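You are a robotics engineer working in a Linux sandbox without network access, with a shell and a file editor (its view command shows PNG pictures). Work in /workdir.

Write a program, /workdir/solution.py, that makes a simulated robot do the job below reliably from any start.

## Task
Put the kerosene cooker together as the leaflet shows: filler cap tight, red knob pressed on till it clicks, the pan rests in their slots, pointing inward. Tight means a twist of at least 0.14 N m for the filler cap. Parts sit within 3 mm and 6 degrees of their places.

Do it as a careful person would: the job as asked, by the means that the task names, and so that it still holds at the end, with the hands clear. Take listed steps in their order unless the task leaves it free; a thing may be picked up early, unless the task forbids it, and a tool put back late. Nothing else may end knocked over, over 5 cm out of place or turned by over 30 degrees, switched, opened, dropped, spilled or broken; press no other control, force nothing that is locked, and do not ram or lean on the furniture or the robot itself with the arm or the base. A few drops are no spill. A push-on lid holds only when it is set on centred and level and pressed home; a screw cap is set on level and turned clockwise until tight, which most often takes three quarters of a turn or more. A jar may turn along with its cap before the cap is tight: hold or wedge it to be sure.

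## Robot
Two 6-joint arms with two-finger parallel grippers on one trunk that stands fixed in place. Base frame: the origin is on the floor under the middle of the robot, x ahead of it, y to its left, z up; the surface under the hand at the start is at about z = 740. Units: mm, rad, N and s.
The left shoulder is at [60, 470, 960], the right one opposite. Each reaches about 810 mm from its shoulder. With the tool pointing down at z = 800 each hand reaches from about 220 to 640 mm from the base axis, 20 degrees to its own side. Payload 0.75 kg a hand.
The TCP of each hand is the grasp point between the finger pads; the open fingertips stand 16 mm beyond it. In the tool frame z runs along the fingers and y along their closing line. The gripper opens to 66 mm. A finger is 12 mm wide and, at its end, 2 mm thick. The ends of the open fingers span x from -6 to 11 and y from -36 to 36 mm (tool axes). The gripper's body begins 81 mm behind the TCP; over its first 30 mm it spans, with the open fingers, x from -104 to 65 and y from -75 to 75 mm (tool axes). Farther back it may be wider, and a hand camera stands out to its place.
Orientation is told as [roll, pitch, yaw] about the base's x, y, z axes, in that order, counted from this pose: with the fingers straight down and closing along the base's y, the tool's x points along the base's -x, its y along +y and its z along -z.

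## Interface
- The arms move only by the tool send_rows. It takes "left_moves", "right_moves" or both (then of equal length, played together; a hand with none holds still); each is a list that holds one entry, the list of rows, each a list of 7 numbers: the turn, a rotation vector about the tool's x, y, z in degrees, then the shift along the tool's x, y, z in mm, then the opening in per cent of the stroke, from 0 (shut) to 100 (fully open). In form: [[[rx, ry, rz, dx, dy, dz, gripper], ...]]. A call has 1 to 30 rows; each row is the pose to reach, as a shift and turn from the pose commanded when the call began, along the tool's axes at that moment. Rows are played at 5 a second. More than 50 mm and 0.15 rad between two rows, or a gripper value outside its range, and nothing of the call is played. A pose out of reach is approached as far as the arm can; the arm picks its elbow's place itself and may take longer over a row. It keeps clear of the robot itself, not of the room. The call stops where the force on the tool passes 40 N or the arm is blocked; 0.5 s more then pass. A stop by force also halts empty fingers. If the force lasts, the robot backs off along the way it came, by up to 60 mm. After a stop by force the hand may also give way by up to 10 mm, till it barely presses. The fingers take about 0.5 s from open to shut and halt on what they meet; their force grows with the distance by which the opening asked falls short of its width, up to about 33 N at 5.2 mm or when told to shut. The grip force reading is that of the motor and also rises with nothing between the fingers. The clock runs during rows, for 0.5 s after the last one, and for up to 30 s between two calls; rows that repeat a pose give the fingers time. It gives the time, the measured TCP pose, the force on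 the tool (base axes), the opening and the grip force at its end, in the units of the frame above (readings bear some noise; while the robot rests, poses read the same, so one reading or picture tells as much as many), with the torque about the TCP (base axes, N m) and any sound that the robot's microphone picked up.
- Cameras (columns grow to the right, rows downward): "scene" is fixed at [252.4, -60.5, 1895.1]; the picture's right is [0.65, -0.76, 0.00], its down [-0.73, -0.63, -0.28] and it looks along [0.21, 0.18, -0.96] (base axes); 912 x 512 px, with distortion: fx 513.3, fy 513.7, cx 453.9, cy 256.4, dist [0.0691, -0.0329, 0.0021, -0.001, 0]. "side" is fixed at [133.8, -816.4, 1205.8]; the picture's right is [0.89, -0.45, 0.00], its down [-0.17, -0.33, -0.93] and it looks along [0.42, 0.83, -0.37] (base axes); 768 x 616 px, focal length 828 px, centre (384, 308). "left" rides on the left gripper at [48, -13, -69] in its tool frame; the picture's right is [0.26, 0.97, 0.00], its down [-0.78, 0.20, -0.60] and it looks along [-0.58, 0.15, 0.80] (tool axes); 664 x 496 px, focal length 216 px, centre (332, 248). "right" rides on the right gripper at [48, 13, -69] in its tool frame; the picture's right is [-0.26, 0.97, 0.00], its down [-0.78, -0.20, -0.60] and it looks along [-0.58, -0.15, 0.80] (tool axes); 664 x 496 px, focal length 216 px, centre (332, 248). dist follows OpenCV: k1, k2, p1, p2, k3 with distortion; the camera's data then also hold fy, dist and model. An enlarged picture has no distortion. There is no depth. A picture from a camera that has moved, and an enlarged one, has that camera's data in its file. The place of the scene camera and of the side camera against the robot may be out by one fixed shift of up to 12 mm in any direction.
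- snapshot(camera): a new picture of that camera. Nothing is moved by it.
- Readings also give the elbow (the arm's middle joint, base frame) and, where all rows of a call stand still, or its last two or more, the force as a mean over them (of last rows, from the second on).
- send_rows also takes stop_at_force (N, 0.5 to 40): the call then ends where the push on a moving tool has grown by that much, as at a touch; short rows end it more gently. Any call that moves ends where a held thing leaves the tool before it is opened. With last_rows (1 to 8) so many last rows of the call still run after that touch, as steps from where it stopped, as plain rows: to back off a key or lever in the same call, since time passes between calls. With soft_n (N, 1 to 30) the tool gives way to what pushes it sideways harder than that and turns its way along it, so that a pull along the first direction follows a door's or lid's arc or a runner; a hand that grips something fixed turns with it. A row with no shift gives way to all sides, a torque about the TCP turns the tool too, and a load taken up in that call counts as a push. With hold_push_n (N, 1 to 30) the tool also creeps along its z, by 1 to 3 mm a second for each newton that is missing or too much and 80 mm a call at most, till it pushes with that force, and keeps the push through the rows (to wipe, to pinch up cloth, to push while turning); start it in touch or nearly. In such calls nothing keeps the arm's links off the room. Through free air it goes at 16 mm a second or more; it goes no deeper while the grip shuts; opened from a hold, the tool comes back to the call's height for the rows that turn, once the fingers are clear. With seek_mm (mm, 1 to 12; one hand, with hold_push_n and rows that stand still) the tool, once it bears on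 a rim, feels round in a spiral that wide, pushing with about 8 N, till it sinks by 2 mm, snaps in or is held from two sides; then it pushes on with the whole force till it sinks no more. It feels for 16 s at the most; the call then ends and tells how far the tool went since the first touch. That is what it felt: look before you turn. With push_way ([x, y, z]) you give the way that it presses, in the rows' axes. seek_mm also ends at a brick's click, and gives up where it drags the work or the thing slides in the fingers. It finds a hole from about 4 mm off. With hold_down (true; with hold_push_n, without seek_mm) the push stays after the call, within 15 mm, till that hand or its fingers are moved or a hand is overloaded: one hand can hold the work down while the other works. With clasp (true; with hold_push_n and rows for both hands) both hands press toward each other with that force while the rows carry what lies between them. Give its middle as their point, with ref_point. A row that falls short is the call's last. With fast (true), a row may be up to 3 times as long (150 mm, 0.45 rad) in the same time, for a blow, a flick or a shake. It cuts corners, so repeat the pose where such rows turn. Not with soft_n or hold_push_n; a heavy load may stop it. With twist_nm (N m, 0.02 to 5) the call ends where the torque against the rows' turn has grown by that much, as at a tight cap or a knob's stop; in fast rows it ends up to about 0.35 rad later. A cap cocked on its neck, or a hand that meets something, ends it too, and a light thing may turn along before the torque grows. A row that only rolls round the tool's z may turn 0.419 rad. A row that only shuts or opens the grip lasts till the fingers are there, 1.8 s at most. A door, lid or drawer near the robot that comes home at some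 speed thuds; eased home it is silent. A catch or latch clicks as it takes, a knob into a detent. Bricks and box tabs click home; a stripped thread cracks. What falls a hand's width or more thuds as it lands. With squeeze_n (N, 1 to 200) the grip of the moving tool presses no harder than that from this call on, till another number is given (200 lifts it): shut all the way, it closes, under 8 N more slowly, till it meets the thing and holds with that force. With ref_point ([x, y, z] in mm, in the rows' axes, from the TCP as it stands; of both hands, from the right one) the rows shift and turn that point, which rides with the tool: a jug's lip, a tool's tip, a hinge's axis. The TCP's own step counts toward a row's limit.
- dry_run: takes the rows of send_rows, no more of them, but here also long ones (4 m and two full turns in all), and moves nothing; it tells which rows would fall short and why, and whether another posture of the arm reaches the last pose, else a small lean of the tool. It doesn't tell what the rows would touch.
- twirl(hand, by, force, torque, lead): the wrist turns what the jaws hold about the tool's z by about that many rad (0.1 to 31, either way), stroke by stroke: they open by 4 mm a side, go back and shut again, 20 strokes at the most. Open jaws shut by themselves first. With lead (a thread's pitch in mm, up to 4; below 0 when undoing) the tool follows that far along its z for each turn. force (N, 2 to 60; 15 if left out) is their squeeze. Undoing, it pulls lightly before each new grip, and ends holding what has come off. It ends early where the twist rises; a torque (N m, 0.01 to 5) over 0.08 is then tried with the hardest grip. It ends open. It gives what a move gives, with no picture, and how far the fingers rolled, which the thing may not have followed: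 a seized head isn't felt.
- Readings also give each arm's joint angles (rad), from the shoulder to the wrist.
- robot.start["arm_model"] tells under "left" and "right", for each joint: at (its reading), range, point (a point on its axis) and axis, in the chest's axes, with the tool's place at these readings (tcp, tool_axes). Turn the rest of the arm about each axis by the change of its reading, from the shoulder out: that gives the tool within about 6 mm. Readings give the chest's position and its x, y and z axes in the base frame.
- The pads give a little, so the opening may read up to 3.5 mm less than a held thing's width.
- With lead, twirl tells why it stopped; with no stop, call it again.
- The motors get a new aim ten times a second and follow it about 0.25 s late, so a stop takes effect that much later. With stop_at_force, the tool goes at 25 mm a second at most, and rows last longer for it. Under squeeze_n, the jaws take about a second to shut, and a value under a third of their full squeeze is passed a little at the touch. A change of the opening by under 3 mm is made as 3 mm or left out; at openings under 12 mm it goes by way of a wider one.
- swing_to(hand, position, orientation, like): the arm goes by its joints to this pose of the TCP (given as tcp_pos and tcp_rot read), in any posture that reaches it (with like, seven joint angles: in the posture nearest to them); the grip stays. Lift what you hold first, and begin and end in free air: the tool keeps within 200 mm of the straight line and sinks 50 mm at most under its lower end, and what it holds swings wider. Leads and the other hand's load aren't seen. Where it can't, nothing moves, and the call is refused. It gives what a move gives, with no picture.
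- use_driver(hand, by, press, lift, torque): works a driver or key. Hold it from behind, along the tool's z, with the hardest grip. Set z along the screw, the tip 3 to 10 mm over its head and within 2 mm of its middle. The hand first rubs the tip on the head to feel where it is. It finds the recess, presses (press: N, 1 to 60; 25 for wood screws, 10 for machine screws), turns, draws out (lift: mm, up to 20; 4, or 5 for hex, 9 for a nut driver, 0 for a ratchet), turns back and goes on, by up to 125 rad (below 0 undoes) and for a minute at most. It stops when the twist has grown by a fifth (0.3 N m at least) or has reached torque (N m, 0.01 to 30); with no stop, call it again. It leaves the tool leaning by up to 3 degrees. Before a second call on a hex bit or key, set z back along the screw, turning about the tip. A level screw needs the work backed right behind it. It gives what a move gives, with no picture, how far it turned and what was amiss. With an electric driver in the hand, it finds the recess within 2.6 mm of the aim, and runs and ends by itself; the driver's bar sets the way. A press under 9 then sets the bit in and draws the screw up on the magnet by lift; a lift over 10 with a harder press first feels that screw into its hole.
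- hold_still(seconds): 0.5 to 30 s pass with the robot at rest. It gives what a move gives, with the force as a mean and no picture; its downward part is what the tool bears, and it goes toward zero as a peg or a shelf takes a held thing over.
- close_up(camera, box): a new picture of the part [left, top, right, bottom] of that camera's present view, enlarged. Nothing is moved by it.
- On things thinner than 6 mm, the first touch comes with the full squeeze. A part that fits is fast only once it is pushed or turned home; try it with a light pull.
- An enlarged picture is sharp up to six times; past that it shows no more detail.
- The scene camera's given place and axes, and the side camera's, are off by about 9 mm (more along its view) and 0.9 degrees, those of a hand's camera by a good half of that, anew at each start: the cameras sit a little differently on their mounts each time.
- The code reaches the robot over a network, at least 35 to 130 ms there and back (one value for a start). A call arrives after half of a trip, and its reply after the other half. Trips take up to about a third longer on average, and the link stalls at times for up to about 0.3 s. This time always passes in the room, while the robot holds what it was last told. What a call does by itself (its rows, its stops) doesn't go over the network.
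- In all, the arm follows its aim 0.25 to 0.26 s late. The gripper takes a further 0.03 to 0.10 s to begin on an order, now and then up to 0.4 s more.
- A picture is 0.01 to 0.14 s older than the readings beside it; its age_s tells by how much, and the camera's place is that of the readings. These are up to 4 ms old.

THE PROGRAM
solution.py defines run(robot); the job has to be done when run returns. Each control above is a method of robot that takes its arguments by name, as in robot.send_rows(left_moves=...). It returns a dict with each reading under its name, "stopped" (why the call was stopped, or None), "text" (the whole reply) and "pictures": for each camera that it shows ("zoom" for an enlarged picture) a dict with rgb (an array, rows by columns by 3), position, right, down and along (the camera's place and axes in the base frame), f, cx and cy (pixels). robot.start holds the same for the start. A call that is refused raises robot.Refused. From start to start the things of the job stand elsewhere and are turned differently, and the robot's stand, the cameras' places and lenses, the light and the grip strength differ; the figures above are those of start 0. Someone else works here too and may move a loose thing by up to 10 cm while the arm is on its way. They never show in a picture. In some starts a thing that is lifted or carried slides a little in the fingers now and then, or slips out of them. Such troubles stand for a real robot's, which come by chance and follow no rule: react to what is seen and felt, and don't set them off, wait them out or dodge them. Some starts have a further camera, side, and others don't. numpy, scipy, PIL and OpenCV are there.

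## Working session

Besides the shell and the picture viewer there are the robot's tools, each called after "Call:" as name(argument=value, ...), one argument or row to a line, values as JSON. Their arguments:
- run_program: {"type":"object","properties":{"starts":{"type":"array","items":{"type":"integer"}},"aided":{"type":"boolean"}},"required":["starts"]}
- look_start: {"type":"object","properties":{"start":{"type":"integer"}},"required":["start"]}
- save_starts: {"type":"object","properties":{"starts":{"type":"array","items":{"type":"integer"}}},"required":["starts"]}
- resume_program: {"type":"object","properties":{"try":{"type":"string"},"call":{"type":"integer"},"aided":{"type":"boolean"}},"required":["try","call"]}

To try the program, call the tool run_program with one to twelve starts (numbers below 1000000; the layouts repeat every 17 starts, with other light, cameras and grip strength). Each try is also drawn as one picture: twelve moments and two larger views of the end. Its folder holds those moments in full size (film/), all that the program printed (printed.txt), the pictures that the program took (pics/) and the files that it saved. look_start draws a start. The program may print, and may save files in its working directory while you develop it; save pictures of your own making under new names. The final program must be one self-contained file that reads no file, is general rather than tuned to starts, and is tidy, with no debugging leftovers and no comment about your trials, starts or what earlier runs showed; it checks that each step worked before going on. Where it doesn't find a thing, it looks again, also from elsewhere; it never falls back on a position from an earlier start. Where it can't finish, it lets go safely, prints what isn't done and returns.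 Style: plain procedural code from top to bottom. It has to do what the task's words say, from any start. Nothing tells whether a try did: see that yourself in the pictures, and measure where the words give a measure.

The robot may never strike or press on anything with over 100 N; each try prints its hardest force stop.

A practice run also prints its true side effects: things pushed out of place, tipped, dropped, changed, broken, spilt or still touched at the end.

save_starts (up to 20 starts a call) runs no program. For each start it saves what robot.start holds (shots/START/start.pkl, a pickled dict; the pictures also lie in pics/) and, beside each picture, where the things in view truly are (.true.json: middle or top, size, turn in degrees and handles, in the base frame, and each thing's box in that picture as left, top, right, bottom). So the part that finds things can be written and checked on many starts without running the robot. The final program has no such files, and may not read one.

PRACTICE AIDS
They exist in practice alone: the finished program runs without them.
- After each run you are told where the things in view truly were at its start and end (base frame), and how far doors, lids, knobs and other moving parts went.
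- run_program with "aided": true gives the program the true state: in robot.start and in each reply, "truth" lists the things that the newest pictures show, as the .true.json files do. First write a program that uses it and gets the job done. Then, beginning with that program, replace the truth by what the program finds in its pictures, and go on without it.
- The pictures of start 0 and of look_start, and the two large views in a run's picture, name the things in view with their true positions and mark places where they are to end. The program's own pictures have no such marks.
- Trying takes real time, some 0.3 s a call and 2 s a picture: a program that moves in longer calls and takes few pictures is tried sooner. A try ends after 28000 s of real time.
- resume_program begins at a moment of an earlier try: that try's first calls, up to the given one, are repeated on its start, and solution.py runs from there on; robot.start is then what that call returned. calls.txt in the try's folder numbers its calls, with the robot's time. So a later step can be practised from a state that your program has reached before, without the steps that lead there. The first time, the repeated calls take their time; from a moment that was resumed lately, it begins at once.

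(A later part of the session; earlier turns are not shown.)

```bash
cd /workdir && cat src/a_head.py src/b_shapes.py src/c_vision.py
```

```text
"""Assemble the kerosene cooker: filler cap, knob, sleeves, spreader, drum, top ring and pan rests.

Every thing is known by its shape. Fitting those shapes to the scene camera's picture gives a map of the
table; fitting them to a hand camera's picture tells where that hand truly is and how it holds a part.
Lengths are in mm, angles in rad unless a name says degrees, poses are 4 x 4 matrices.
"""
from heapq import heappop, heappush

import cv2
import numpy as np
from numpy.linalg import inv, norm
from scipy.ndimage import gaussian_filter1d
from scipy.spatial import ConvexHull
from scipy.spatial.transform import Rotation

TABLE = 740.0
UP = np.array([0.0, 0.0, 1.0])
HANDS = ("left", "right")
RANDOM = np.random.default_rng(0)


# ---------------------------------------------------------------- poses

def rotation(vector):
    return Rotation.from_rotvec(vector).as_matrix()


def frame(turn=np.eye(3), place=(0, 0, 0)):
    pose = np.eye(4)
    pose[:3, :3], pose[:3, 3] = turn, place
    return pose


def shift(x=0.0, y=0.0, z=0.0):
    return frame(place=(x, y, z))


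def spin(angle, axis=UP):
    return frame(rotation(angle * np.asarray(axis, float)))


def pose_of(step):
    """The pose, or stack of poses, for steps of six numbers: rotation vector, then shift."""
    step = np.asarray(step, float)
    pose = np.zeros(step.shape[:-1] + (4, 4))
    pose[..., :3, :3], pose[..., :3, 3], pose[..., 3, 3] = rotation(step[..., :3]), step[..., 3:], 1
    return pose


def step_of(pose):
    return np.r_[Rotation.from_matrix(pose[:3, :3]).as_rotvec(), pose[:3, 3]]


def moved(pose, points):
    return np.asarray(points, float) @ pose[:3, :3].T + pose[:3, 3]


def carry_of(pose):
    """The matrix that tells a step along this pose's axes as a step along the axes that the pose is told in."""
    carry = np.kron(np.eye(2), pose[:3, :3])
    carry[3:, :3] = np.cross(pose[:3, 3], pose[:3, :3].T).T
    return carry


def unit(vectors):
    return vectors / (norm(vectors, axis=-1, keepdims=True) + 1e-12)


def heading(pose):
    return np.arctan2(pose[1, 0], pose[0, 0])


def lean(pose):
    return np.arccos(np.clip(pose[2, 2], -1, 1))


def wrapped(angle, period=2 * np.pi):
    return (angle + period / 2) % period - period / 2


def on_table(x, y, yaw=0.0):
    return shift(x, y, TABLE) @ spin(yaw)


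def spread(degrees, mm):
    """A covariance for steps, from the standard deviations of turn and shift (one or three each)."""
    return np.diag(np.r_[np.radians(degrees) * np.ones(3), np.asarray(mm) * np.ones(3)] ** 2 + 1e-10)


# ---------------------------------------------------------------- shapes

WHITE, GREEN, BRASS, RED = (1, 1, 1), (0.32, 0.53, 0.43), (0.66, 0.51, 0.25), (0.85, 0.3, 0.28)
GREY, DULL, BLACK, SHADOW = (0.52, 0.51, 0.5), (0.35, 0.35, 0.35), (0.25, 0.25, 0.25), (0.15, 0.15, 0.15)
UNKNOWN = (np.nan, np.nan, np.nan)


def tint_of(colours):
    """Log colours, in which hue counts twice as much as brightness."""
    logs = np.log(colours + 0.1)
    return 2 * logs - logs.mean(-1, keepdims=True)


def shaded(colour, facing_up):
    return tint_of(np.multiply.outer(0.86 + 0.14 * np.asarray(facing_up), colour))


def lathe(profile, colours, at=(0, 0), smooth=()):
    """A round solid from (radius, height) points, anticlockwise; the rims listed in smooth show only as outlines."""
    profile, bands, tints, points, tangents = np.array(profile, float), [], [], [], []
    for i, ((r0, z0), (r1, z1)) in enumerate(zip(profile, profile[1:])):
        bands.append([*at, r0, z0, r1, z1 + 0.01 * (z0 == z1)])
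        colour = colours[i] if isinstance(colours, list) else colours
        tints.append(shaded(colour, (r0 - r1) / np.hypot(r1 - r0, z1 - z0)))
        if r0 > 0:
            a = np.arange(0, 2 * np.pi, 1 / r0)
            points.append(np.c_[at[0] + r0 * np.cos(a), at[1] + r0 * np.sin(a), z0 + 0 * a])
            tangents.append(np.c_[-np.sin(a), np.cos(a), 0 * a, 0 * a + (i not in smooth)])
    return {"bands": bands, "band tints": tints, "points": points, "tangents": tangents}


def block(corners, colour, edged=True):
    """A convex solid round the corners; one that is not edged only hides what lies behind it."""
    hull = ConvexHull(corners)
    points, tangents = [], []
    for i, others in enumerate(hull.neighbors):
        for j in others:
            if edged and i < j and hull.equations[i, :3] @ hull.equations[j, :3] < 0.9:
                a, b = hull.points[np.intersect1d(hull.simplices[i], hull.simplices[j])]
                part = np.arange(0.8, norm(b - a) - 0.5)[:, None]
                points.append(a + part * unit(b - a))
                tangents.append(0 * part + np.r_[unit(b - a), 1])
    planes = np.unique(hull.equations.round(5), axis=0)
    return {"blocks": [(planes, shaded(colour, planes[:, 2]))], "points": points, "tangents": tangents, "corners": [hull.points]}


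def slab(outline, y0, y1, colour, degrees=0, edged=True):
    corners = [(x, y, z) for x, z in outline for y in (y0, y1)]
    return block(moved(spin(np.radians(degrees)), corners), colour, edged)


def oblong(x0, x1, z0, z1):
    return [(x0, z0), (x1, z0), (x1, z1), (x0, z1)]


def shape_of(*solids):
    shape = {key: [item for solid in solids for item in solid.get(key, [])]
             for key in ("bands", "band tints", "blocks", "points", "tangents", "corners")}
    shape["bands"], shape["band tints"] = np.reshape(shape["bands"], (-1, 6)), np.array(shape["band tints"])
    shape["points"], shape["tangents"] = np.vstack(shape["points"]), np.vstack(shape["tangents"])
    shape["corners"] = np.vstack(shape["corners"] + [shape["points"][::4]])
    shape["middle"] = (shape["corners"].min(0) + shape["corners"].max(0)) / 2
    shape["size"] = norm(shape["corners"] - shape["middle"], axis=1).max() + 2
    return shape


def tube(outer, inner, height, outside, inside):
    """An open tube; what shows through it lies in its shadow."""
    profile = [(inner, 0), (outer, 0), (outer, height), (inner + 0.6, height), (inner, height - 2), (inner, 0.5), (0, 0.5)]
    return shape_of(lathe(profile, [inside, outside, GREY, inside, inside, SHADOW], smooth=(0, 4)))


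def finger(side):
    """A finger as the hand camera sees it, in the tool's frame when shut: the blade, and the knuckle behind it."""
    blade = [(7.5, 0.17, 16), (7.5, 1.7, 16), (-2.37, 0.17, 16), (-2.37, 1.7, 16),
             (18, 3.93, -34), (18, 22.2, -34), (-23.1, 5.13, -50), (-23.1, 28.7, -50)]
    knuckle = [(17, -31), (27, -37), (31, -44), (30, -54), (24, -82), (-20, -82), (-24, -49)]
    return shape_of(block(np.multiply(blade, (1, side, 1)), BLACK), slab(knuckle, 3 * side, 28 * side, BLACK, edged=False))


POSTS, SLOTS = (90, 210, 330), (30, 150, 270)
NECK, PIN = (0, -87.5), (135.2, 0)
SHAPES = {
    "tank": shape_of(
        lathe([(0, 0), (115, 0), (115, 37), (117, 40.7), (110.6, 45.5), (103.4, 48), (0, 48)], GREEN, smooth=(2, 4, 5)),
        lathe([(0, 74), (52, 74), (52, 86), (50.7, 86), (49, 82), (49, 79), (0, 79)], [DULL, DULL, GREY, DULL, DULL, (0.42, 0.41, 0.41)],
              smooth=(4,)),
        lathe([(25.3, 79), (25.3, 83), (23.8, 86), (22.1, 86), (22.1, 79)], [DULL, GREY, GREY, DULL], smooth=(1,)),
        lathe([(16.4, 79), (16.4, 86), (13, 90), (0, 90)], [SHADOW, GREY, GREY]),
        lathe([(12.9, 48), (12.9, 79.6), (10.3, 82), (9, 82), (0, 82)], [DULL, GREY, DULL, BLACK], NECK),
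        lathe([(3, 61), (3, 72), (1.9, 74), (0, 74)], GREY, PIN, smooth=(1,)),
        slab(oblong(20, 146, 57, 61), -8.8, 8.8, GREY),
        *[slab(oblong(88.4, 101.8, 48, 165), -8.8, 8.8, BLACK, a) for a in POSTS],
        *[slab([(95, 165), (101.8, 165), (101.8, 177), (99.5, 177), (95, 171)], -8.8, 8.8, BLACK, a) for a in POSTS]),
    "cap": shape_of(lathe([(0, 0), (17, 0), (17, 16.5), (15.7, 18), (0, 18)], BRASS, smooth=(2,))),
    "knob": shape_of(lathe([(0, 0), (9.1, 0), (9.8, 3), (11, 15.4), (10.6, 20), (8.3, 22), (0, 22)], RED, smooth=(2, 3, 4))),
    "narrow sleeve": tube(20, 17.5, 73.5, GREY, BLACK),
    "spreader": shape_of(lathe([(0, 0), (15, 0), (16.1, 3), (16.1, 7), (21, 7), (21, 9), (6, 11), (6, 21), (7, 21), (7, 23),
                                (6, 24), (0, 24)], BRASS, smooth=(2, 9))),
    "wide sleeve": tube(29, 26.6, 68.7, GREY, DULL),
    "drum": tube(48, 45.3, 79.4, UNKNOWN, GREY),
    "ring": shape_of(
        lathe([(46, 0), (94, 0), (94, 18), (91, 18), (91, 4), (49, 4), (49, 11), (46, 11), (46, 0)],
              [BLACK, BLACK, BLACK, SHADOW, BLACK, SHADOW, BLACK, BLACK]),
        *[slab(oblong(48.2, 91, 4, 12.8), 7.2 * side, 9 * side, BLACK, a) for a in SLOTS for side in (-1, 1)]),
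    "rest": shape_of(
        slab([(-9, 1.4), (-7.6, 0), (29.6, 0), (31, 1.4), (31, 31), (27, 35), (-9, 35)], -5, 5, GREY),
        slab([(-9, 18.3), (-31, 29), (-31, 35), (-9, 35)], -5, 5, GREY)),
}
FINGERS = {side: finger(side) for side in (-1, 1)}


# ---------------------------------------------------------------- fitting shapes to pictures
# A body is a pair of shape and pose; in this section poses are told in the camera's frame.

def picture_of(data):
    axes = np.array([data["right"], data["down"], data["along"]], float).T
    return {"light": tint_of(data["rgb"].astype(np.float32) / 180), "blurred": {}, "f": data["f"], "shading": 1,
            "centre": np.array([data["cx"], data["cy"]], float),
            "pose": frame(Rotation.from_matrix(axes).as_matrix(), data["position"])}


def pixels(picture, points):
    return picture["centre"] + picture["f"] * points[..., :2] / np.maximum(points[..., 2:], 1)


def in_view(picture, spots, margin=3):
    size = picture["light"].shape[1::-1]
    return ((spots > margin) & (spots < np.subtract(size, margin))).all(-1)


def sample(picture, spots, halvings=0):
    """The picture's log colours at a table of spots, from a copy that is halved in size so many times."""
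    if halvings not in picture["blurred"]:
        image = picture["light"]
        for _ in range(halvings):
            image = cv2.pyrDown(image)
        picture["blurred"][halvings] = image
    if not spots.size:
        return np.zeros(spots.shape[:2] + (3,), np.float32)
    spots = ((spots - 0.5) / 2 ** halvings).astype(np.float32)
    return cv2.remap(picture["blurred"][halvings], spots, None, cv2.INTER_LINEAR, borderMode=cv2.BORDER_REPLICATE)


def band_hits(bands, eye, rays):
    x, y, (r0, z0, r1, z1) = eye[0] - bands[:, 0], eye[1] - bands[:, 1], bands[:, 2:].T
    dx, dy, dz = rays.T[:, :, None]
    slope = (r1 - r0) / (z1 - z0)
    radius = r0 + slope * (eye[2] - z0)
    a, b = dx ** 2 + dy ** 2 - (slope * dz) ** 2, x * dx + y * dy - radius * slope * dz
    root = np.sqrt(b * b - a * (x * x + y * y - radius ** 2))
    far = np.stack([-b - root, -b + root]) / a
    part = (eye[2] + far * dz - z0) / (z1 - z0)
    return np.where((far > 0) & (part >= 0) & (part <= 1), far, np.inf).min(0)


@np.errstate(all="ignore")
def cast(bodies, rays):
    """How far each ray from the camera gets, and the log colour that it meets."""
    reach, tints = np.full(len(rays), np.inf), np.tile(shaded(WHITE, 1), (len(rays), 1))
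    for shape, pose in bodies:
        middle = moved(pose, shape["middle"])
        near = np.flatnonzero(middle @ middle - np.maximum(rays @ middle, 0) ** 2 < shape["size"] ** 2)
        if not len(near):
            continue
        eye, local, hits = inv(pose)[:3, 3], rays[near] @ pose[:3, :3], []
        if len(shape["bands"]):
            far = band_hits(shape["bands"], eye, local)
            hits.append((far.min(1), shape["band tints"][far.argmin(1)]))
        for planes, faces in shape["blocks"]:
            rate = local @ planes[:, :3].T
            far = -(planes[:, :3] @ eye + planes[:, 3]) / rate
            entry, leave = np.where(rate < 0, far, -np.inf), np.where(rate > 0, far, np.inf).min(1)
            far = entry.max(1)
            hits.append((np.where((far < leave) & (far > 0), far, np.inf), faces[entry.argmax(1)]))
        for far, tint in hits:
            first = far < reach[near]
            reach[near[first]], tints[near[first]] = far[first], tint[first]
    return reach, tints


def outline(shape, eye):
    """Points a millimetre apart on the shape's edges and on the flanks of its round solids.

    With each comes its tangent, and a fourth number that is 0 where the edge is smooth.
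    """
    points, tangents = [shape["points"]], [shape["tangents"]]
    for x, y, r0, z0, r1, z1 in shape["bands"]:
        if z1 - z0 > 1:
            slope = (r1 - r0) / (z1 - z0)
            cosine = (r0 + slope * (eye[2] - z0)) / (np.hypot(eye[0] - x, eye[1] - y) + 1e-6)
            for side in (-1, 1) if abs(cosine) < 1 else ():
                a = np.arctan2(eye[1] - y, eye[0] - x) + side * np.arccos(cosine)
                way = unit(np.array([slope * np.cos(a), slope * np.sin(a), 1]))
                part = np.arange(0.5, np.hypot(r1 - r0, z1 - z0))[:, None]
                points.append((x + r0 * np.cos(a), y + r0 * np.sin(a), z0) + part * way)
                tangents.append(0 * part + np.r_[way, 1])
    return np.vstack(points), np.vstack(tangents)


def edge_marks(picture, bodies, others, count):
    """About count visible spots on the bodies' edges, each with its normal and the colours due on both sides."""
    points, tangents, owners = [], [], []
    for number, (shape, pose) in enumerate(bodies):
        local, ways = outline(shape, inv(pose)[:3, 3])
        points.append(moved(pose, local))
        tangents.append(np.c_[ways[:, :3] @ pose[:3, :3].T, ways[:, 3]])
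        owners.append(np.full(len(local), number))
    points, tangents, owners = np.vstack(points), np.vstack(tangents), np.concatenate(owners)
    spots = pixels(picture, points)
    along = pixels(picture, points + tangents[:, :3]) - spots
    length = np.cumsum(norm(along, axis=1) * (in_view(picture, spots) & (points[:, 2] > 10)))
    pitch = max(length[-1] / count / 2, 2)
    keep = np.flatnonzero(np.diff(length // pitch, prepend=0))
    points, owners, normals = points[keep], owners[keep], unit(along[keep])[:, ::-1] * (-1, 1)
    aside = np.c_[normals, np.zeros(len(keep))] * points[:, 2:] / picture["f"]
    rays = np.vstack([points + 0.08 * unit(aside), points - 0.08 * unit(aside), points + 1.2 * aside, points - 1.2 * aside])
    reach, tints = cast(list(bodies) + list(others), unit(rays))
    reach, tints = reach.reshape(4, -1), tints.reshape(4, -1, 3)
    seen = reach[:2].max(0) > norm(points, axis=1) + np.where(tangents[keep, 3], -0.8, 2)
    return {"points": points[seen], "normals": normals[seen], "aside": aside[seen], "owners": owners[seen],
            "contrast": picture["shading"] * np.nan_to_num(tints[2] - tints[3])[seen], "pitch": pitch}


def likeness(contrast, due):
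    """How well colour steps found (any table by mark by 3) match the steps due, from below 0 to 1.

    Where the hue is to change, brightness counts little, since metal shines.
    """
    dimming = np.minimum(1.6 * due.std(1, keepdims=True), 0.75)
    contrast, due = [steps - dimming * steps.mean(-1, keepdims=True) for steps in (contrast, due)]
    size = norm(due, axis=1)
    plain = size < 0.3
    forward = np.einsum("...ij,ij->...i", contrast, unit(due))
    total = np.sqrt(np.einsum("...j,...j->...", contrast, contrast))
    match = np.clip((1.6 * forward - 0.6 * total) / np.maximum(0.5 * size, 0.12), -0.3, 1)
    return np.where(plain, 0.4 * np.minimum(total / 0.2, 1), match)


def rate_poses(picture, marks, changes, halvings):
    """For a stack of changes of pose, how well the marks then lie on the picture's edges."""
    sides = []
    for side in (1, -1):
        points = marks["points"] + side * 1.2 * 2 ** halvings * marks["aside"]
        points = points @ changes[:, :3, :3].transpose(0, 2, 1) + changes[:, None, :3, 3]
        sides.append(sample(picture, pixels(picture, points), halvings))
    return likeness(sides[0] - sides[1], marks["contrast"]).sum(1) / max(len(marks["points"]), 12)


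def sharp_edges(picture):
    """For eight normals, half-size maps from 0 to 1 of where a sharp edge is near; shadows are too soft."""
    light, maps = cv2.pyrDown(picture["light"]), []
    slopes = [(cv2.Sobel(image, -1, 1, 0), cv2.Sobel(image, -1, 0, 1)) for image in (light, cv2.GaussianBlur(light, (0, 0), 2))]
    for a in np.arange(8) * np.pi / 8:
        (step, across), (soft, _) = [[norm(float(np.cos(b)) * dx + float(np.sin(b)) * dy, axis=2) for b in (a, a + np.pi / 2)]
                                     for dx, dy in slopes]
        edge = np.clip((step - 1.3 * across) / (0.7 * step + 0.05), 0, 1) * np.clip((step - 1.2 * soft - 0.05) / 0.15, 0, 1)
        maps.append(cv2.GaussianBlur(cv2.dilate(edge, np.ones((3, 3))), (0, 0), 0.8))
    return maps - np.min(maps, 0)


def rate_outlines(picture, marks, changes):
    """For a stack of changes of pose, the share of the marks that then lie near a sharp edge, whichever side of it is darker."""
    points = marks["points"] @ changes[:, :3, :3].transpose(0, 2, 1) + changes[:, None, :3, 3]
    spots = np.clip(pixels(picture, points), 1, np.subtract(picture["light"].shape[1::-1], 2)).astype(int) // 2
    maps = np.round(np.arctan2(*marks["normals"].T[::-1]) * 8 / np.pi).astype(int) % 8
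    return picture["edges"][maps, spots[..., 1], spots[..., 0]].sum(1) / max(len(maps), 12)


def mark_slopes(picture, marks, pivot):
    """Pixels that each mark moves along its normal for a step about the pivot."""
    points, normals = marks["points"], marks["normals"]
    push = np.c_[normals, -(normals * points[:, :2]).sum(1) / points[:, 2]] * picture["f"] / points[:, 2:]
    push = push @ pivot[:3, :3]
    return np.c_[np.cross(moved(inv(pivot), points), push), push]


def nearest_edges(picture, marks, window):
    """The offset in pixels from each mark to a fitting edge within the window, and how much to trust it."""
    offsets = np.arange(-window - 3, window + 3.1, 0.5)
    normals = marks["normals"][:, None]
    line = pixels(picture, marks["points"])[:, None] + offsets[:, None] * normals
    light = np.mean([sample(picture, line + k * normals[..., ::-1] * (1, -1)) for k in (-1, 0, 1)], 0)
    slope = gaussian_filter1d(light, 1.4, axis=1, order=1)[:, 5:-5].transpose(1, 0, 2) * 5
    offsets, size = offsets[6:-6], norm(slope, axis=2)
    peak = (size[1:-1] > size[:-2]) & (size[1:-1] >= size[2:])
    worth = likeness(slope[1:-1], marks["contrast"]) * peak
    best, each = (worth * np.exp(-(offsets[:, None] / window) ** 2)).argmax(0), np.arange(len(normals))
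    before, at, after = size[best, each], size[best + 1, each], size[best + 2, each]
    fine = np.clip((before - after) / np.minimum(before - 2 * at + after, -1e-6), -1, 1) / 4
    return offsets[best] + fine, np.maximum(worth[best, each], 0)


def placed(bodies, change):
    return [(shape, change @ pose) for shape, pose in bodies]


def search(picture, bodies, others, pivot, prior):
    """The likeliest step about the pivot, by a swarm of guesses that narrows from coarse to fine."""
    marks = edge_marks(picture, bodies, others, 160)
    if len(marks["points"]) < 12:
        return np.zeros(6)
    slopes = mark_slopes(picture, marks, pivot)
    metric, weight = slopes.T @ slopes / len(slopes), inv(prior)
    doubt = np.sqrt(np.trace(metric @ prior))
    swarm = RANDOM.multivariate_normal(np.zeros(6), 1.5 * prior, int(np.clip(120 * doubt, 200, 4000)), method="eigh")
    coarsest = int(np.clip(np.log2(doubt / 3 + 1), 0, 3))
    for halvings in [coarsest] + [level for level in range(coarsest, -1, -1) for _ in range(2)]:
        marks_near = rate_poses(picture, marks, pivot @ pose_of(swarm) @ inv(pivot), halvings)
        order = np.argsort(0.002 * ((swarm @ weight) * swarm).sum(1) - marks_near)
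        best = swarm[order[:40]]
        jitter = inv(4 * weight + metric / 0.5 / 4 ** halvings)
        swarm = np.vstack([best, np.repeat(best, 10, 0) + RANDOM.multivariate_normal(np.zeros(6), jitter, 400, method="eigh")])
    return swarm[0]


def fit(picture, bodies, others, pivot, prior, step=None):
    """Move the bodies as one, by a step about the pivot with the given covariance, onto the picture's edges.

    Gives the step, the change of pose, the information gained, and for each body the share of its edges that was
    found and their length in pixels.
    """
    step = search(picture, bodies, others, pivot, prior) if step is None else step
    weight = inv(prior)
    gained, share, length = np.zeros((6, 6)), np.zeros(len(bodies)), np.zeros(len(bodies))
    for window in (6, 4, 2.5, 2):
        marks = edge_marks(picture, placed(bodies, pivot @ pose_of(step) @ inv(pivot)), others, 500)
        if len(marks["points"]) < 8:
            break
        offsets, trust = nearest_edges(picture, marks, window)
        slopes, extra = mark_slopes(picture, marks, pivot @ pose_of(step)), np.zeros(6)
        for _ in range(6):
            misses = offsets - slopes @ extra
            weights = trust / (1 + (4 * misses / window) ** 2) ** 2 * min(1, marks["pitch"] / 4)
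            gained = slopes.T @ (slopes * weights[:, None])
            extra = np.linalg.solve(gained + weight, slopes.T @ (weights * offsets) - weight @ step)
        step = step_of(pose_of(step) @ pose_of(extra))
        due = likeness(marks["contrast"], marks["contrast"]).clip(0.4)
        length = np.bincount(marks["owners"], due, len(bodies))
        share = np.bincount(marks["owners"], trust * (abs(misses) < 1), len(bodies)) / (length + 1e-6)
        length = length * marks["pitch"]
    return {"step": step, "change": pivot @ pose_of(step) @ inv(pivot), "gained": gained, "share": share, "length": length,
            "score": share @ length / (length.sum() + 1e-6)}


def colour_marks(picture, bodies, others, count):
    """About count points on the bodies and just round the first, with the colours due there beside the table's white."""
    shape, pose = bodies[0]
    spots = pixels(picture, moved(pose, shape["corners"]))
    low, high = spots.min(0) - 12, spots.max(0) + 12
    pitch = np.sqrt(np.prod(high - low) / count)
    grid = np.stack(np.meshgrid(*[np.arange(a + pitch / 2, b, pitch) for a, b in zip(low, high)]), -1).reshape(-1, 2)
    rays = unit(np.c_[grid - picture["centre"], np.full(len(grid), picture["f"])])
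    reach, tints = cast(bodies, rays)
    keep = (cast(others, rays)[0] >= reach) & ~np.isnan(tints[:, 0])
    inside = np.isfinite(reach)
    points = rays * np.where(inside, reach, norm(pose[:3, 3]))[:, None]
    return {"points": points[keep], "tints": tints[keep] - shaded(WHITE, 1), "inside": inside[keep]}


def rate_colours(picture, marks, changes, halvings):
    """For a stack of changes of pose, how well the picture shows the colours due, from 0 to 1; the spot may lie in shade."""
    points = marks["points"] @ changes[:, :3, :3].transpose(0, 2, 1) + changes[:, None, :3, 3]
    off = sample(picture, pixels(picture, points), halvings) - picture["white"] - marks["tints"].astype(np.float32)
    bright, leeway, inside = off.mean(-1), 1 + 1.5 * marks["tints"].std(1), marks["inside"]
    hue, shade = off - bright[..., None], np.clip(bright @ ~inside / max((~inside).sum(), 1), -0.45, 0)
    bright = bright - np.outer(shade, 1 - inside / 2)
    match = 1 / (1 + ((bright / 0.35) ** 2 + (hue ** 2).sum(-1) / 0.4 ** 2) / leeway ** 2)
    return match @ inside / max(inside.sum(), 1) * np.sqrt(match @ ~inside / max((~inside).sum(), 1))
```

```bash
cd /workdir && cat src/d_arm.py src/e_map.py
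```

```text
# ---------------------------------------------------------------- arms
# Joints: waist, shoulder, elbow, forearm roll, wrist pitch, wrist roll; all zero is the arm stretched along x.

AXES = np.eye(3)[[2, 1, 1, 0, 1, 0]]
FLANGE = spin(np.pi / 2, (0, 1, 0))
LOWEST, HIGHEST = np.array([-2.4, -2.6, 0.47, -1.4, 0.27, -2.85]), np.array([2.4, -0.17, 2.55, 1.4, 2.1, 2.85])
SLACK = np.array([0.006, 0.011, 0.005, 0, 0, 0.005])
STIFFNESS = np.array([60, 120, 100, 40, 40, 10]) * 1000.0
FIXED_ERRORS = np.r_[0.015, 0.03, 0.04, 0.03, 0.04, 0.04, 0.02, 0.04, 0.04, [0.01] * 3, [1.5] * 3, 0.004, 0.004, 0.015, 15, 15, 3]
LOCAL_ERRORS = np.r_[[0.006] * 3, [1.5] * 3]


class Trouble(Exception):
    """A step did not go as planned."""


def new_arm(start, hand):
    model = start["arm_model"][hand]
    shoulder, elbow, wrist = np.array(model["point"])[[1, 3, 5]]
    arm = {"hand": hand, "shoulder": shoulder + start["chest position"],
           "links": norm([elbow - shoulder, wrist - elbow, model["tcp"] - wrist], axis=1),
           "opening": 66.0, "sag": np.zeros(6), "holds": None,
           "errors": np.zeros(27), "doubt": np.diag(np.r_[FIXED_ERRORS, LOCAL_ERRORS] ** 2), "looked from": np.zeros(6)}
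    take_reading(arm, start)
    arm["aim"] = arm["read"]
    arm["mount"], arm["mount doubt"] = inv(picture_of(start["pictures"][hand])["pose"]) @ arm["read"], spread(0.5, 5)
    return arm


def take_reading(arm, reply):
    hand = arm["hand"]
    turn = Rotation.from_euler("xyz", reply[hand + "_tcp_rot"]).as_matrix() @ np.diag([-1, 1, -1])
    arm["read"], arm["width"] = frame(turn, reply[hand + "_tcp_pos"]), reply[hand + "_grip_width"]
    arm["joints"], arm["reply"] = joints_for(arm, arm["read"]), reply


def chain(arm, joints):
    """The frames of the six joints, and last the tool's pose."""
    frames, pose = [], shift(*arm["shoulder"])
    for turn, length in zip(rotation(AXES * np.reshape(joints, (6, 1))), (0, 0, *arm["links"][:2], 0, 0)):
        pose = pose @ frame(turn, (length, 0, 0))
        frames.append(pose)
    return np.array(frames + [pose @ shift(arm["links"][2]) @ FLANGE])


def joints_for(arm, poses):
    """The joints for a pose or a stack of poses; out of reach the elbow comes out straight."""
    upper, fore, hand = arm["links"]
    x, y, z = np.moveaxis(poses[..., :3, 3] - hand * poses[..., :3, 2] - arm["shoulder"], -1, 0)
    span = np.sqrt(x * x + y * y + z * z)
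    elbow = np.arccos(np.clip((span ** 2 - upper ** 2 - fore ** 2) / (2 * upper * fore), -1, 1))
    waist = np.arctan2(y, x)
    shoulder = -np.arcsin(z / span) - np.arctan2(fore * np.sin(elbow), upper + fore * np.cos(elbow))
    forearm = Rotation.from_euler("ZY", np.stack([waist, shoulder + elbow], -1).reshape(-1, 2)).as_matrix()
    rest = forearm.reshape(poses[..., :3, :3].shape).swapaxes(-1, -2) @ poses[..., :3, :3] @ FLANGE[:3, :3].T
    return np.stack([waist, shoulder, elbow, np.arctan2(rest[..., 1, 0], -rest[..., 2, 0]),
                     np.arccos(np.clip(rest[..., 0, 0], -1, 1)), np.arctan2(rest[..., 0, 1], rest[..., 0, 2])], -1)


def true_joints(arm, poses):
    return joints_for(arm, shift(*-arm["errors"][18:21]) @ poses)


def reachable(arm, poses, spare=0.0):
    joints = true_joints(arm, poses)
    return ((joints > LOWEST + spare) & (joints < HIGHEST - spare)).all(-1)


def joint_steps(frames, place):
    """How each joint turns the tool and moves this place on it, along the base's axes."""
    axes = np.einsum("ijk,ik->ij", frames[:6, :3, :3], AXES)
    return np.c_[axes, np.cross(axes, place - frames[:6, :3, 3])].T


def error_basis(arm, joints):
    """How the arm's unknown errors move the tool, as a step along the tool's axes.

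    They are the joints' zeros, their give under gravity, the tool's mount, the map's place, and a local remainder.
    """
    frames = chain(arm, joints)
    tool = frames[6]
    by_joint, levers = joint_steps(frames, tool[:3, 3]), joint_steps(frames, moved(tool, (0, 0, -130)))[5] / 400
    by_map = np.eye(6)
    by_map[3:, :3] = np.cross(np.eye(3), tool[:3, 3] - (450, 0, TABLE)).T
    to_tool = np.kron(np.eye(2), tool[:3, :3].T)
    return np.c_[to_tool @ np.c_[by_joint, (by_joint * levers)[:, [1, 2, 4]]], np.eye(6), to_tool @ by_map, to_tool]


def kept_errors(arm, joints):
    """The share of each error that carries over from the last look to these joints."""
    apart = norm((joints - arm["looked from"]) * (1, 1, 1, 1, 1, 0.5))
    return np.r_[np.ones(21), np.full(6, np.exp(-apart))]


def error_at(arm, joints):
    return pose_of(error_basis(arm, joints) @ (arm["errors"] * kept_errors(arm, joints)))


def tool_pose(arm):
    """Where the tool truly is."""
    return arm["read"] @ error_at(arm, arm["joints"])


def reading_for(arm, pose):
    """The joints as they read when the tool truly is at this pose."""
    joints = true_joints(arm, pose)
    for _ in range(3):
        joints = joints_for(arm, pose @ inv(error_at(arm, np.clip(joints, LOWEST - 0.1, HIGHEST + 0.1))))
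    return joints


def send(job, arm, aims, **options):
    """Play these aims, with the arm's opening; gives why the robot stopped, or None."""
    hand = arm["hand"]
    for first in range(0, len(aims), 30):
        steps = [step_of(inv(arm["aim"]) @ aim) for aim in aims[first:first + 30]]
        rows = [[*np.degrees(step[:3]), *step[3:], arm["opening"] / 0.66] for step in steps]
        reply = job["robot"].send_rows(**{hand + "_moves": [np.clip(rows, -1e4, [1e4] * 6 + [100]).tolist()]}, **options)
        take_reading(arm, reply)
        job["heard"] += str(reply.get("heard"))
        stopped = reply["stopped"] or next((key for key in reply if "out of reach" in key), None)
        arm["aim"] = arm["read"] if stopped else aims[first + len(steps) - 1]
        if stopped:
            return stopped
    return None


def between(first, last, mm, angle=0.1):
    """Poses on the straight way from the first to the last, at most so far apart; the first is left out."""
    step = step_of(inv(first) @ last)
    count = int(max(norm(step[3:]) / mm, norm(step[:3]) / angle)) + 1
    return list(first @ pose_of(np.outer(np.arange(1, count + 1) / count, step)))


def drive(job, arm, course, **options):
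    """Take the arm through these joint readings, leading each joint by its sag and by its friction's slack."""
    aims, before, far = [arm["aim"]], arm["joints"], norm(course[-1] - arm["joints"]) > 0.2
    for joints in course:
        reach = norm(chain(arm, joints)[4, :2, 3] - arm["shoulder"][:2])
        lead = arm["sag"] + np.clip((joints - before) / 0.002, -1, 1) * SLACK
        lead += np.array([0, -0.012, -0.006, 0, 0, 0]) * max(reach - 350, 0) / 220
        aims += between(aims[-1], chain(arm, np.clip(joints + lead, LOWEST - 0.15, HIGHEST + 0.08))[6], 45, 0.14)
        before = joints
    stopped = send(job, arm, aims[1:], **options)
    if stopped:
        raise Trouble(f"the {arm['hand']} arm stopped: {stopped}")
    arm["sag"] = np.clip(arm["sag"] + (0.8 if far else 0.35) * (before - arm["joints"]), -0.1, 0.1)


def glide(job, arm, goal, mm=20, **options):
    """Move the tool straight to a true pose."""
    drive(job, arm, [reading_for(arm, pose) for pose in between(tool_pose(arm), goal, mm)], **options)


def miss_of(arm, goal, point):
    """How far a point that rides with the tool is from where the goal puts it (base axes), and the angle that is left."""
    pose = tool_pose(arm)
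    return moved(goal, point) - moved(pose, point), norm(step_of(inv(pose) @ goal)[:3])


def settle(job, arm, goal, mm=1.5, point=(0, 0, 0), tries=8):
    """Move to a true pose in free air, and correct till the point is that near sideways."""
    for attempt in range(tries):
        miss, angle = miss_of(arm, goal, point)
        if norm(miss * (1, 1, 0.5)) < mm * (1 + attempt / tries) and angle < 0.012 * (1 + mm):
            break
        glide(job, arm, goal)


def creep(job, arm, goal, point, mm):
    """Sink to a true pose in short steps that keep the point within so many mm of its line; ends early where it is held up."""
    heights, sag = [], arm["sag"]
    while len(heights) < 8 or heights[-8] - heights[-1] > 1.5:
        miss, _ = miss_of(arm, goal, point)
        heights.append(-miss[2])
        say("c", miss, arm["reply"][arm["hand"] + "_wrist_force"][2])  # DEBUG
        if heights[-1] < 0.7:
            return
        step = 2.0 if norm(miss[:2]) < mm else 0.9
        drive(job, arm, [reading_for(arm, shift(z=heights[-1] - step) @ goal)])
    arm["sag"] = sag


def press(job, arm, point, force):
    """Bend the joints one step further toward a push of this force, straight down at a point that rides with the tool."""
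    frames = chain(arm, arm["joints"])
    lacking = arm["reply"][arm["hand"] + "_wrist_force"] - force * UP
    joints = joints_for(arm, arm["aim"]) + 0.55 * lacking @ joint_steps(frames, moved(frames[6], point))[3:] / STIFFNESS
    send(job, arm, between(arm["aim"], chain(arm, joints)[6], 3))


def set_opening(job, arm, mm, **options):
    arm["opening"] = float(np.clip(mm, 0, 66))
    return send(job, arm, [arm["aim"]], **options)


# ---------------------------------------------------------------- the map
# A thing has a name, a kind and a pose. A mounted one has a seat on the tank, a held one a grip in the tool.

PARTS = ("cap", "knob", "narrow sleeve", "spreader", "wide sleeve", "drum", "ring", "rest 1", "rest 2", "rest 3")
FOOTPRINTS = {"tank": 117, "ring": 94, "drum": 48, "wide sleeve": 29, "narrow sleeve": 20, "spreader": 21, "cap": 17,
              "knob": 11, "rest": 31}
NOT_ROUND = ("tank", "ring", "rest")


def new_thing(name):
    return {"name": name, "kind": name.rstrip(" 123"), "pose": None, "seat": None, "grip": None, "done": False}


def among(thing, things):
    return any(thing is other for other in things)


def standing(job, but=()):
    """The things that are on the map and in no hand."""
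    return [thing for thing in job["things"].values() if thing["pose"] is not None and thing["grip"] is None and not among(thing, but)]


def with_mounted(job, thing):
    """A thing and what it bears: the tank all that is mounted, the ring its rests."""
    return [thing] + [other for other in job["things"].values()
                      if other["seat"] is not None and (thing["kind"] == "tank" or bearer_of(job, other) is thing)]


def bearer_of(job, thing):
    return job["things"]["ring" if thing["kind"] == "rest" else "tank"]


def model_of(job, thing):
    """The bodies of a thing and of what is mounted on it, in its own frame."""
    return [(SHAPES[other["kind"]], np.eye(4) if other is thing else other["seat"]) for other in with_mounted(job, thing)]


def bodies_of(things, view):
    return [(SHAPES[thing["kind"]], view @ thing["pose"]) for thing in things]


def put(job, thing, pose):
    """Enter a thing's pose in the map; what it bears goes with it."""
    tank, change = job["things"]["tank"], None if thing["pose"] is None else pose @ inv(thing["pose"])
    for other in with_mounted(job, thing):
        other["pose"] = pose if other is thing else pose @ other["seat"] if thing is tank else change @ other["pose"]
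        if other["seat"] is not None:
            other["seat"] = inv(tank["pose"]) @ other["pose"]


def table_grid():
    return np.stack(np.meshgrid(np.arange(200, 860, 4.0), np.arange(-650, 650, 4.0), TABLE), -1)[:, :, 0]


def enlarged_picture(job, camera, view=None):
    """The table as a camera sees it, three times as large, put together from close-ups of equal brightness."""
    whole = job["robot"].snapshot(camera=camera)["pictures"][camera]
    size, plain = np.array(whole["rgb"].shape[1::-1]), picture_of(whole)
    view = inv(plain["pose"]) if view is None else view
    spots = pixels(plain, moved(view, table_grid()[::4, ::4].reshape(-1, 3)))
    canvas = np.zeros((*(3 * size[::-1]), 3), np.float32)
    for cell in np.ndindex(3, 3):
        left, top, right, bottom = box = [int(value) for edge in (0.01, 0.35) for value in (0.32 * np.array(cell) + edge) * size]
        if ((spots > box[:2]) & (spots < box[2:])).all(1).sum() > 40:
            tile = job["robot"].close_up(camera=camera, box=box)["pictures"]["zoom"]
            gain = np.percentile(whole["rgb"][top:bottom, left:right], 70) / np.percentile(tile["rgb"], 70)
            scale = 3 * plain["f"] / tile["f"]
            offset = 3 * plain["centre"] - 0.5 - scale * (np.array([tile["cx"], tile["cy"]]) - 0.5)
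            cv2.warpAffine(np.float32(gain * tile["rgb"]), np.c_[np.eye(2) * scale, offset], canvas.shape[1::-1], canvas,
                           cv2.INTER_LINEAR, cv2.BORDER_TRANSPARENT)
    picture = picture_of(dict(whole, rgb=canvas, f=3 * plain["f"], cx=3 * whole["cx"], cy=3 * whole["cy"]))
    spots = pixels(picture, moved(view, table_grid()[40:-40, 15:-40]))
    white = np.percentile(sample(picture, spots, 2)[in_view(picture, spots)], 60, axis=0)
    return dict(picture, view=view, fingers=[], white=white, edges=sharp_edges(picture))


def find_top(job, picture):
    """Note the outline of the table top."""
    grid = table_grid()
    light = sample(picture, pixels(picture, moved(picture["view"], grid)), 2)
    _, labels, stats, _ = cv2.connectedComponentsWithStats((norm(light - picture["white"], axis=2) < 0.5).astype(np.uint8))
    job["top"] = ConvexHull(grid[labels == 1 + stats[1:, 4].argmax(), :2]).equations


def inside_top(job, places):
    """How far places lie inside the table's outline."""
    return -(places[..., :2] @ job["top"][:, :2].T + job["top"][:, 2]).max(-1)


def off_leaflet(x, y, z):
    """How far points are from the room at the back of the table in which the leaflet stands."""
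    return np.maximum(np.maximum(685 + 0.4 * (z - TABLE) - x, -80 - y), z - 1010)


def busy_places(job, picture, kind):
    """Places on the table, 4 mm apart, where there is room for this kind of thing and more than the bare top shows."""
    grid = table_grid()
    probes = moved(picture["view"], grid + (70 * (kind == "ring"), 0, 0.8 * SHAPES[kind]["middle"][2]))
    spots = pixels(picture, probes)
    busy = (norm(sample(picture, spots, 2) - picture["white"], axis=2) > 0.6).astype(np.uint8)
    busy = (cv2.dilate(busy, np.ones((3, 3))) > 0) & in_view(picture, spots, 30) & (off_leaflet(*grid.T).T > -25)
    for other in standing(job):
        busy &= norm(grid[..., :2] - other["pose"][:2, 3], axis=2) > FOOTPRINTS[other["kind"]]
    hidden = np.isfinite(cast(picture["fingers"] + bodies_of(standing(job), picture["view"]), unit(probes[busy]))[0])
    return grid[busy][~hidden & (inside_top(job, grid[busy]) > 0), :2]


def without_known(job, picture):
    """The picture, less the sharp edges of the things on the map."""
    free = np.ones(picture["edges"].shape[1:], np.uint8)
    for shape, pose in bodies_of(standing(job), picture["view"]):
        points = moved(pose, shape["corners"])
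        if points[:, 2].min() > 10:
            cv2.fillConvexPoly(free, cv2.convexHull(np.int32(pixels(picture, points) / 2)), 0)
    return dict(picture, edges=picture["edges"] * cv2.erode(free, np.ones((7, 7))))


def candidates(picture, model, stances, places, count):
    """The best few poses for a model, tried at every place in every stance."""
    found, cells, view = [], np.unique(places // 120, axis=0, return_inverse=True)[1].ravel(), picture["view"]
    for cell in np.unique(cells):
        here = places[cells == cell]
        middle = here.mean(0)
        changes = np.tile(np.eye(4), (len(here), 1, 1))
        changes[:, :3, 3] = (here - middle) @ view[:3, :2].T
        for stance in stances:
            bodies = placed(model, view @ on_table(*middle) @ stance)
            rates = rate_colours(picture, colour_marks(picture, bodies, [], 120), changes, 1)
            if rates.max() > 0.35:
                rates = rates * (0.1 + rate_outlines(picture, edge_marks(picture, bodies[:1], [], 80), changes))
                found += [(rates[i], on_table(*here[i]) @ stance) for i in np.argsort(-rates)[:3]]
    best = []
    for _, pose in sorted(found, key=lambda item: -item[0]):
        if len(best) < count and all(norm(other[:3, 3] - pose[:3, 3]) > 18 for other in best):
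            if VERB: print('   cand %.2f' % _, pose[:2, 3], np.degrees(heading(pose)).round())  # DEBUG
            best.append(pose)
    return best


def best_turn(picture, model, pose):
    """The turn about its own axis at which a model with a round outline fits best."""
    body = picture["view"] @ pose
    body = fit(picture, placed(model, body), [], body, spread(0, (4, 4, 6)))["change"] @ body
    angles = np.radians(np.arange(0, 360, 4))
    rates = [rate_poses(picture, edge_marks(picture, placed(model, body @ spin(a)), [], 400), np.eye(4)[None], 2)[0] for a in angles]
    return on_table(*(inv(picture["view"]) @ body)[:2, 3], angles[np.argmax(rates)])


def judge(job, picture, model, pose, prior):
    """Fit a model from this pose, with and without regard to light and dark; gives how sure its place is, and the fitted pose."""
    view, still, tried = picture["view"], np.eye(4)[None], []
    others, pivot = picture["fingers"] + bodies_of(standing(job), view), view @ shift(*moved(pose, model[0][0]["middle"]))
    for shading in (1, 0):
        result = fit(dict(picture, shading=shading), placed(model, view @ pose), others, pivot, prior)
        bodies = placed(model, result["change"] @ view @ pose)
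        colours = rate_colours(picture, colour_marks(picture, bodies, others, 600), still, 1)[0]
        edges = rate_outlines(picture, edge_marks(picture, bodies, others, 200), still)[0]
        tried.append((np.sqrt(colours * result["score"]) * edges ** 2 * min(result["length"].sum() / 60, 1), inv(view) @ bodies[0][1]))
    return max(tried, key=lambda item: item[0])


def find_tank(job, picture):
    """Find the tank; as it stands upright on the table, it also tells the camera's height and tilt."""
    tank = job["things"]["tank"]
    model = model_of(job, tank)
    tried = [judge(job, picture, model, best_turn(picture, model, pose), spread((1, 1, 5), (3, 3, 10)))
             for pose in candidates(picture, model, [np.eye(4)], busy_places(job, picture, "tank"), 2)]
    score, pose = max(tried, key=lambda item: item[0], default=(0, None))
    say("\ntank %.2f" % score)  # DEBUG
    if score > 0.2:
        put(job, tank, on_table(*pose[:2, 3], heading(pose)))
        picture["view"] = picture["view"] @ pose @ inv(tank["pose"])


def offers_for(job, picture, kind):
    """Poses on the table at which this kind of part may be, each with how sure it is."""
    model = [(SHAPES[kind], np.eye(4))]
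    stances = [spin(angle) for angle in np.radians(np.arange(0, 360, 15 if kind == "rest" else 360))]
    poses = candidates(picture, model, stances, busy_places(job, picture, kind), {"ring": 1, "rest": 6}.get(kind, 3))
    if kind == "ring":
        poses = [best_turn(picture, model, pose) for pose in poses]
    if kind == "rest":
        poses += [pose @ spin(np.pi) for pose in poses]
    return [(*judge(job, picture, model, pose, spread((0, 0, 6 * (kind in NOT_ROUND)), (3, 3, 0))), kind) for pose in poses]


def missing_parts(job):
    return [thing for thing in job["things"].values()
            if thing["kind"] != "tank" and thing["pose"] is None and thing["seat"] is None and thing["grip"] is None]


def find_parts(job, picture, kinds, least):
    """Give each missing part of these kinds the surest pose that no other thing takes up."""
    kinds = sorted({thing["kind"] for thing in missing_parts(job)} & set(kinds))
    offers = [offer for kind in kinds for offer in offers_for(job, without_known(job, picture), kind)]
    for score, pose, kind in sorted(offers, key=lambda offer: -offer[0]):
        thing = next((thing for thing in missing_parts(job) if thing["kind"] == kind), None)
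        free = all(norm(other["pose"][:2, 3] - pose[:2, 3]) > max(FOOTPRINTS[other["kind"]], FOOTPRINTS[kind]) for other in standing(job))
        if free and not thing and score > 0.15: say("spare", kind, "%.2f" % score, pose[:2, 3].round())  # DEBUG
        if score > least and thing and free:
            say(thing["name"], "%.2f" % score, pose[:2, 3].round())  # DEBUG
            put(job, thing, pose)


def find_missing(job, picture):
    """Search a picture for what is not on the map, first for the things that are hardest to mistake."""
    if job["things"]["tank"]["pose"] is None:
        find_tank(job, picture)
    for kinds, least in ((["ring"], 0.2), (set(SHAPES) - {"rest"}, 0.3), (SHAPES, 0.25)):
        find_parts(job, picture, kinds, least)
```

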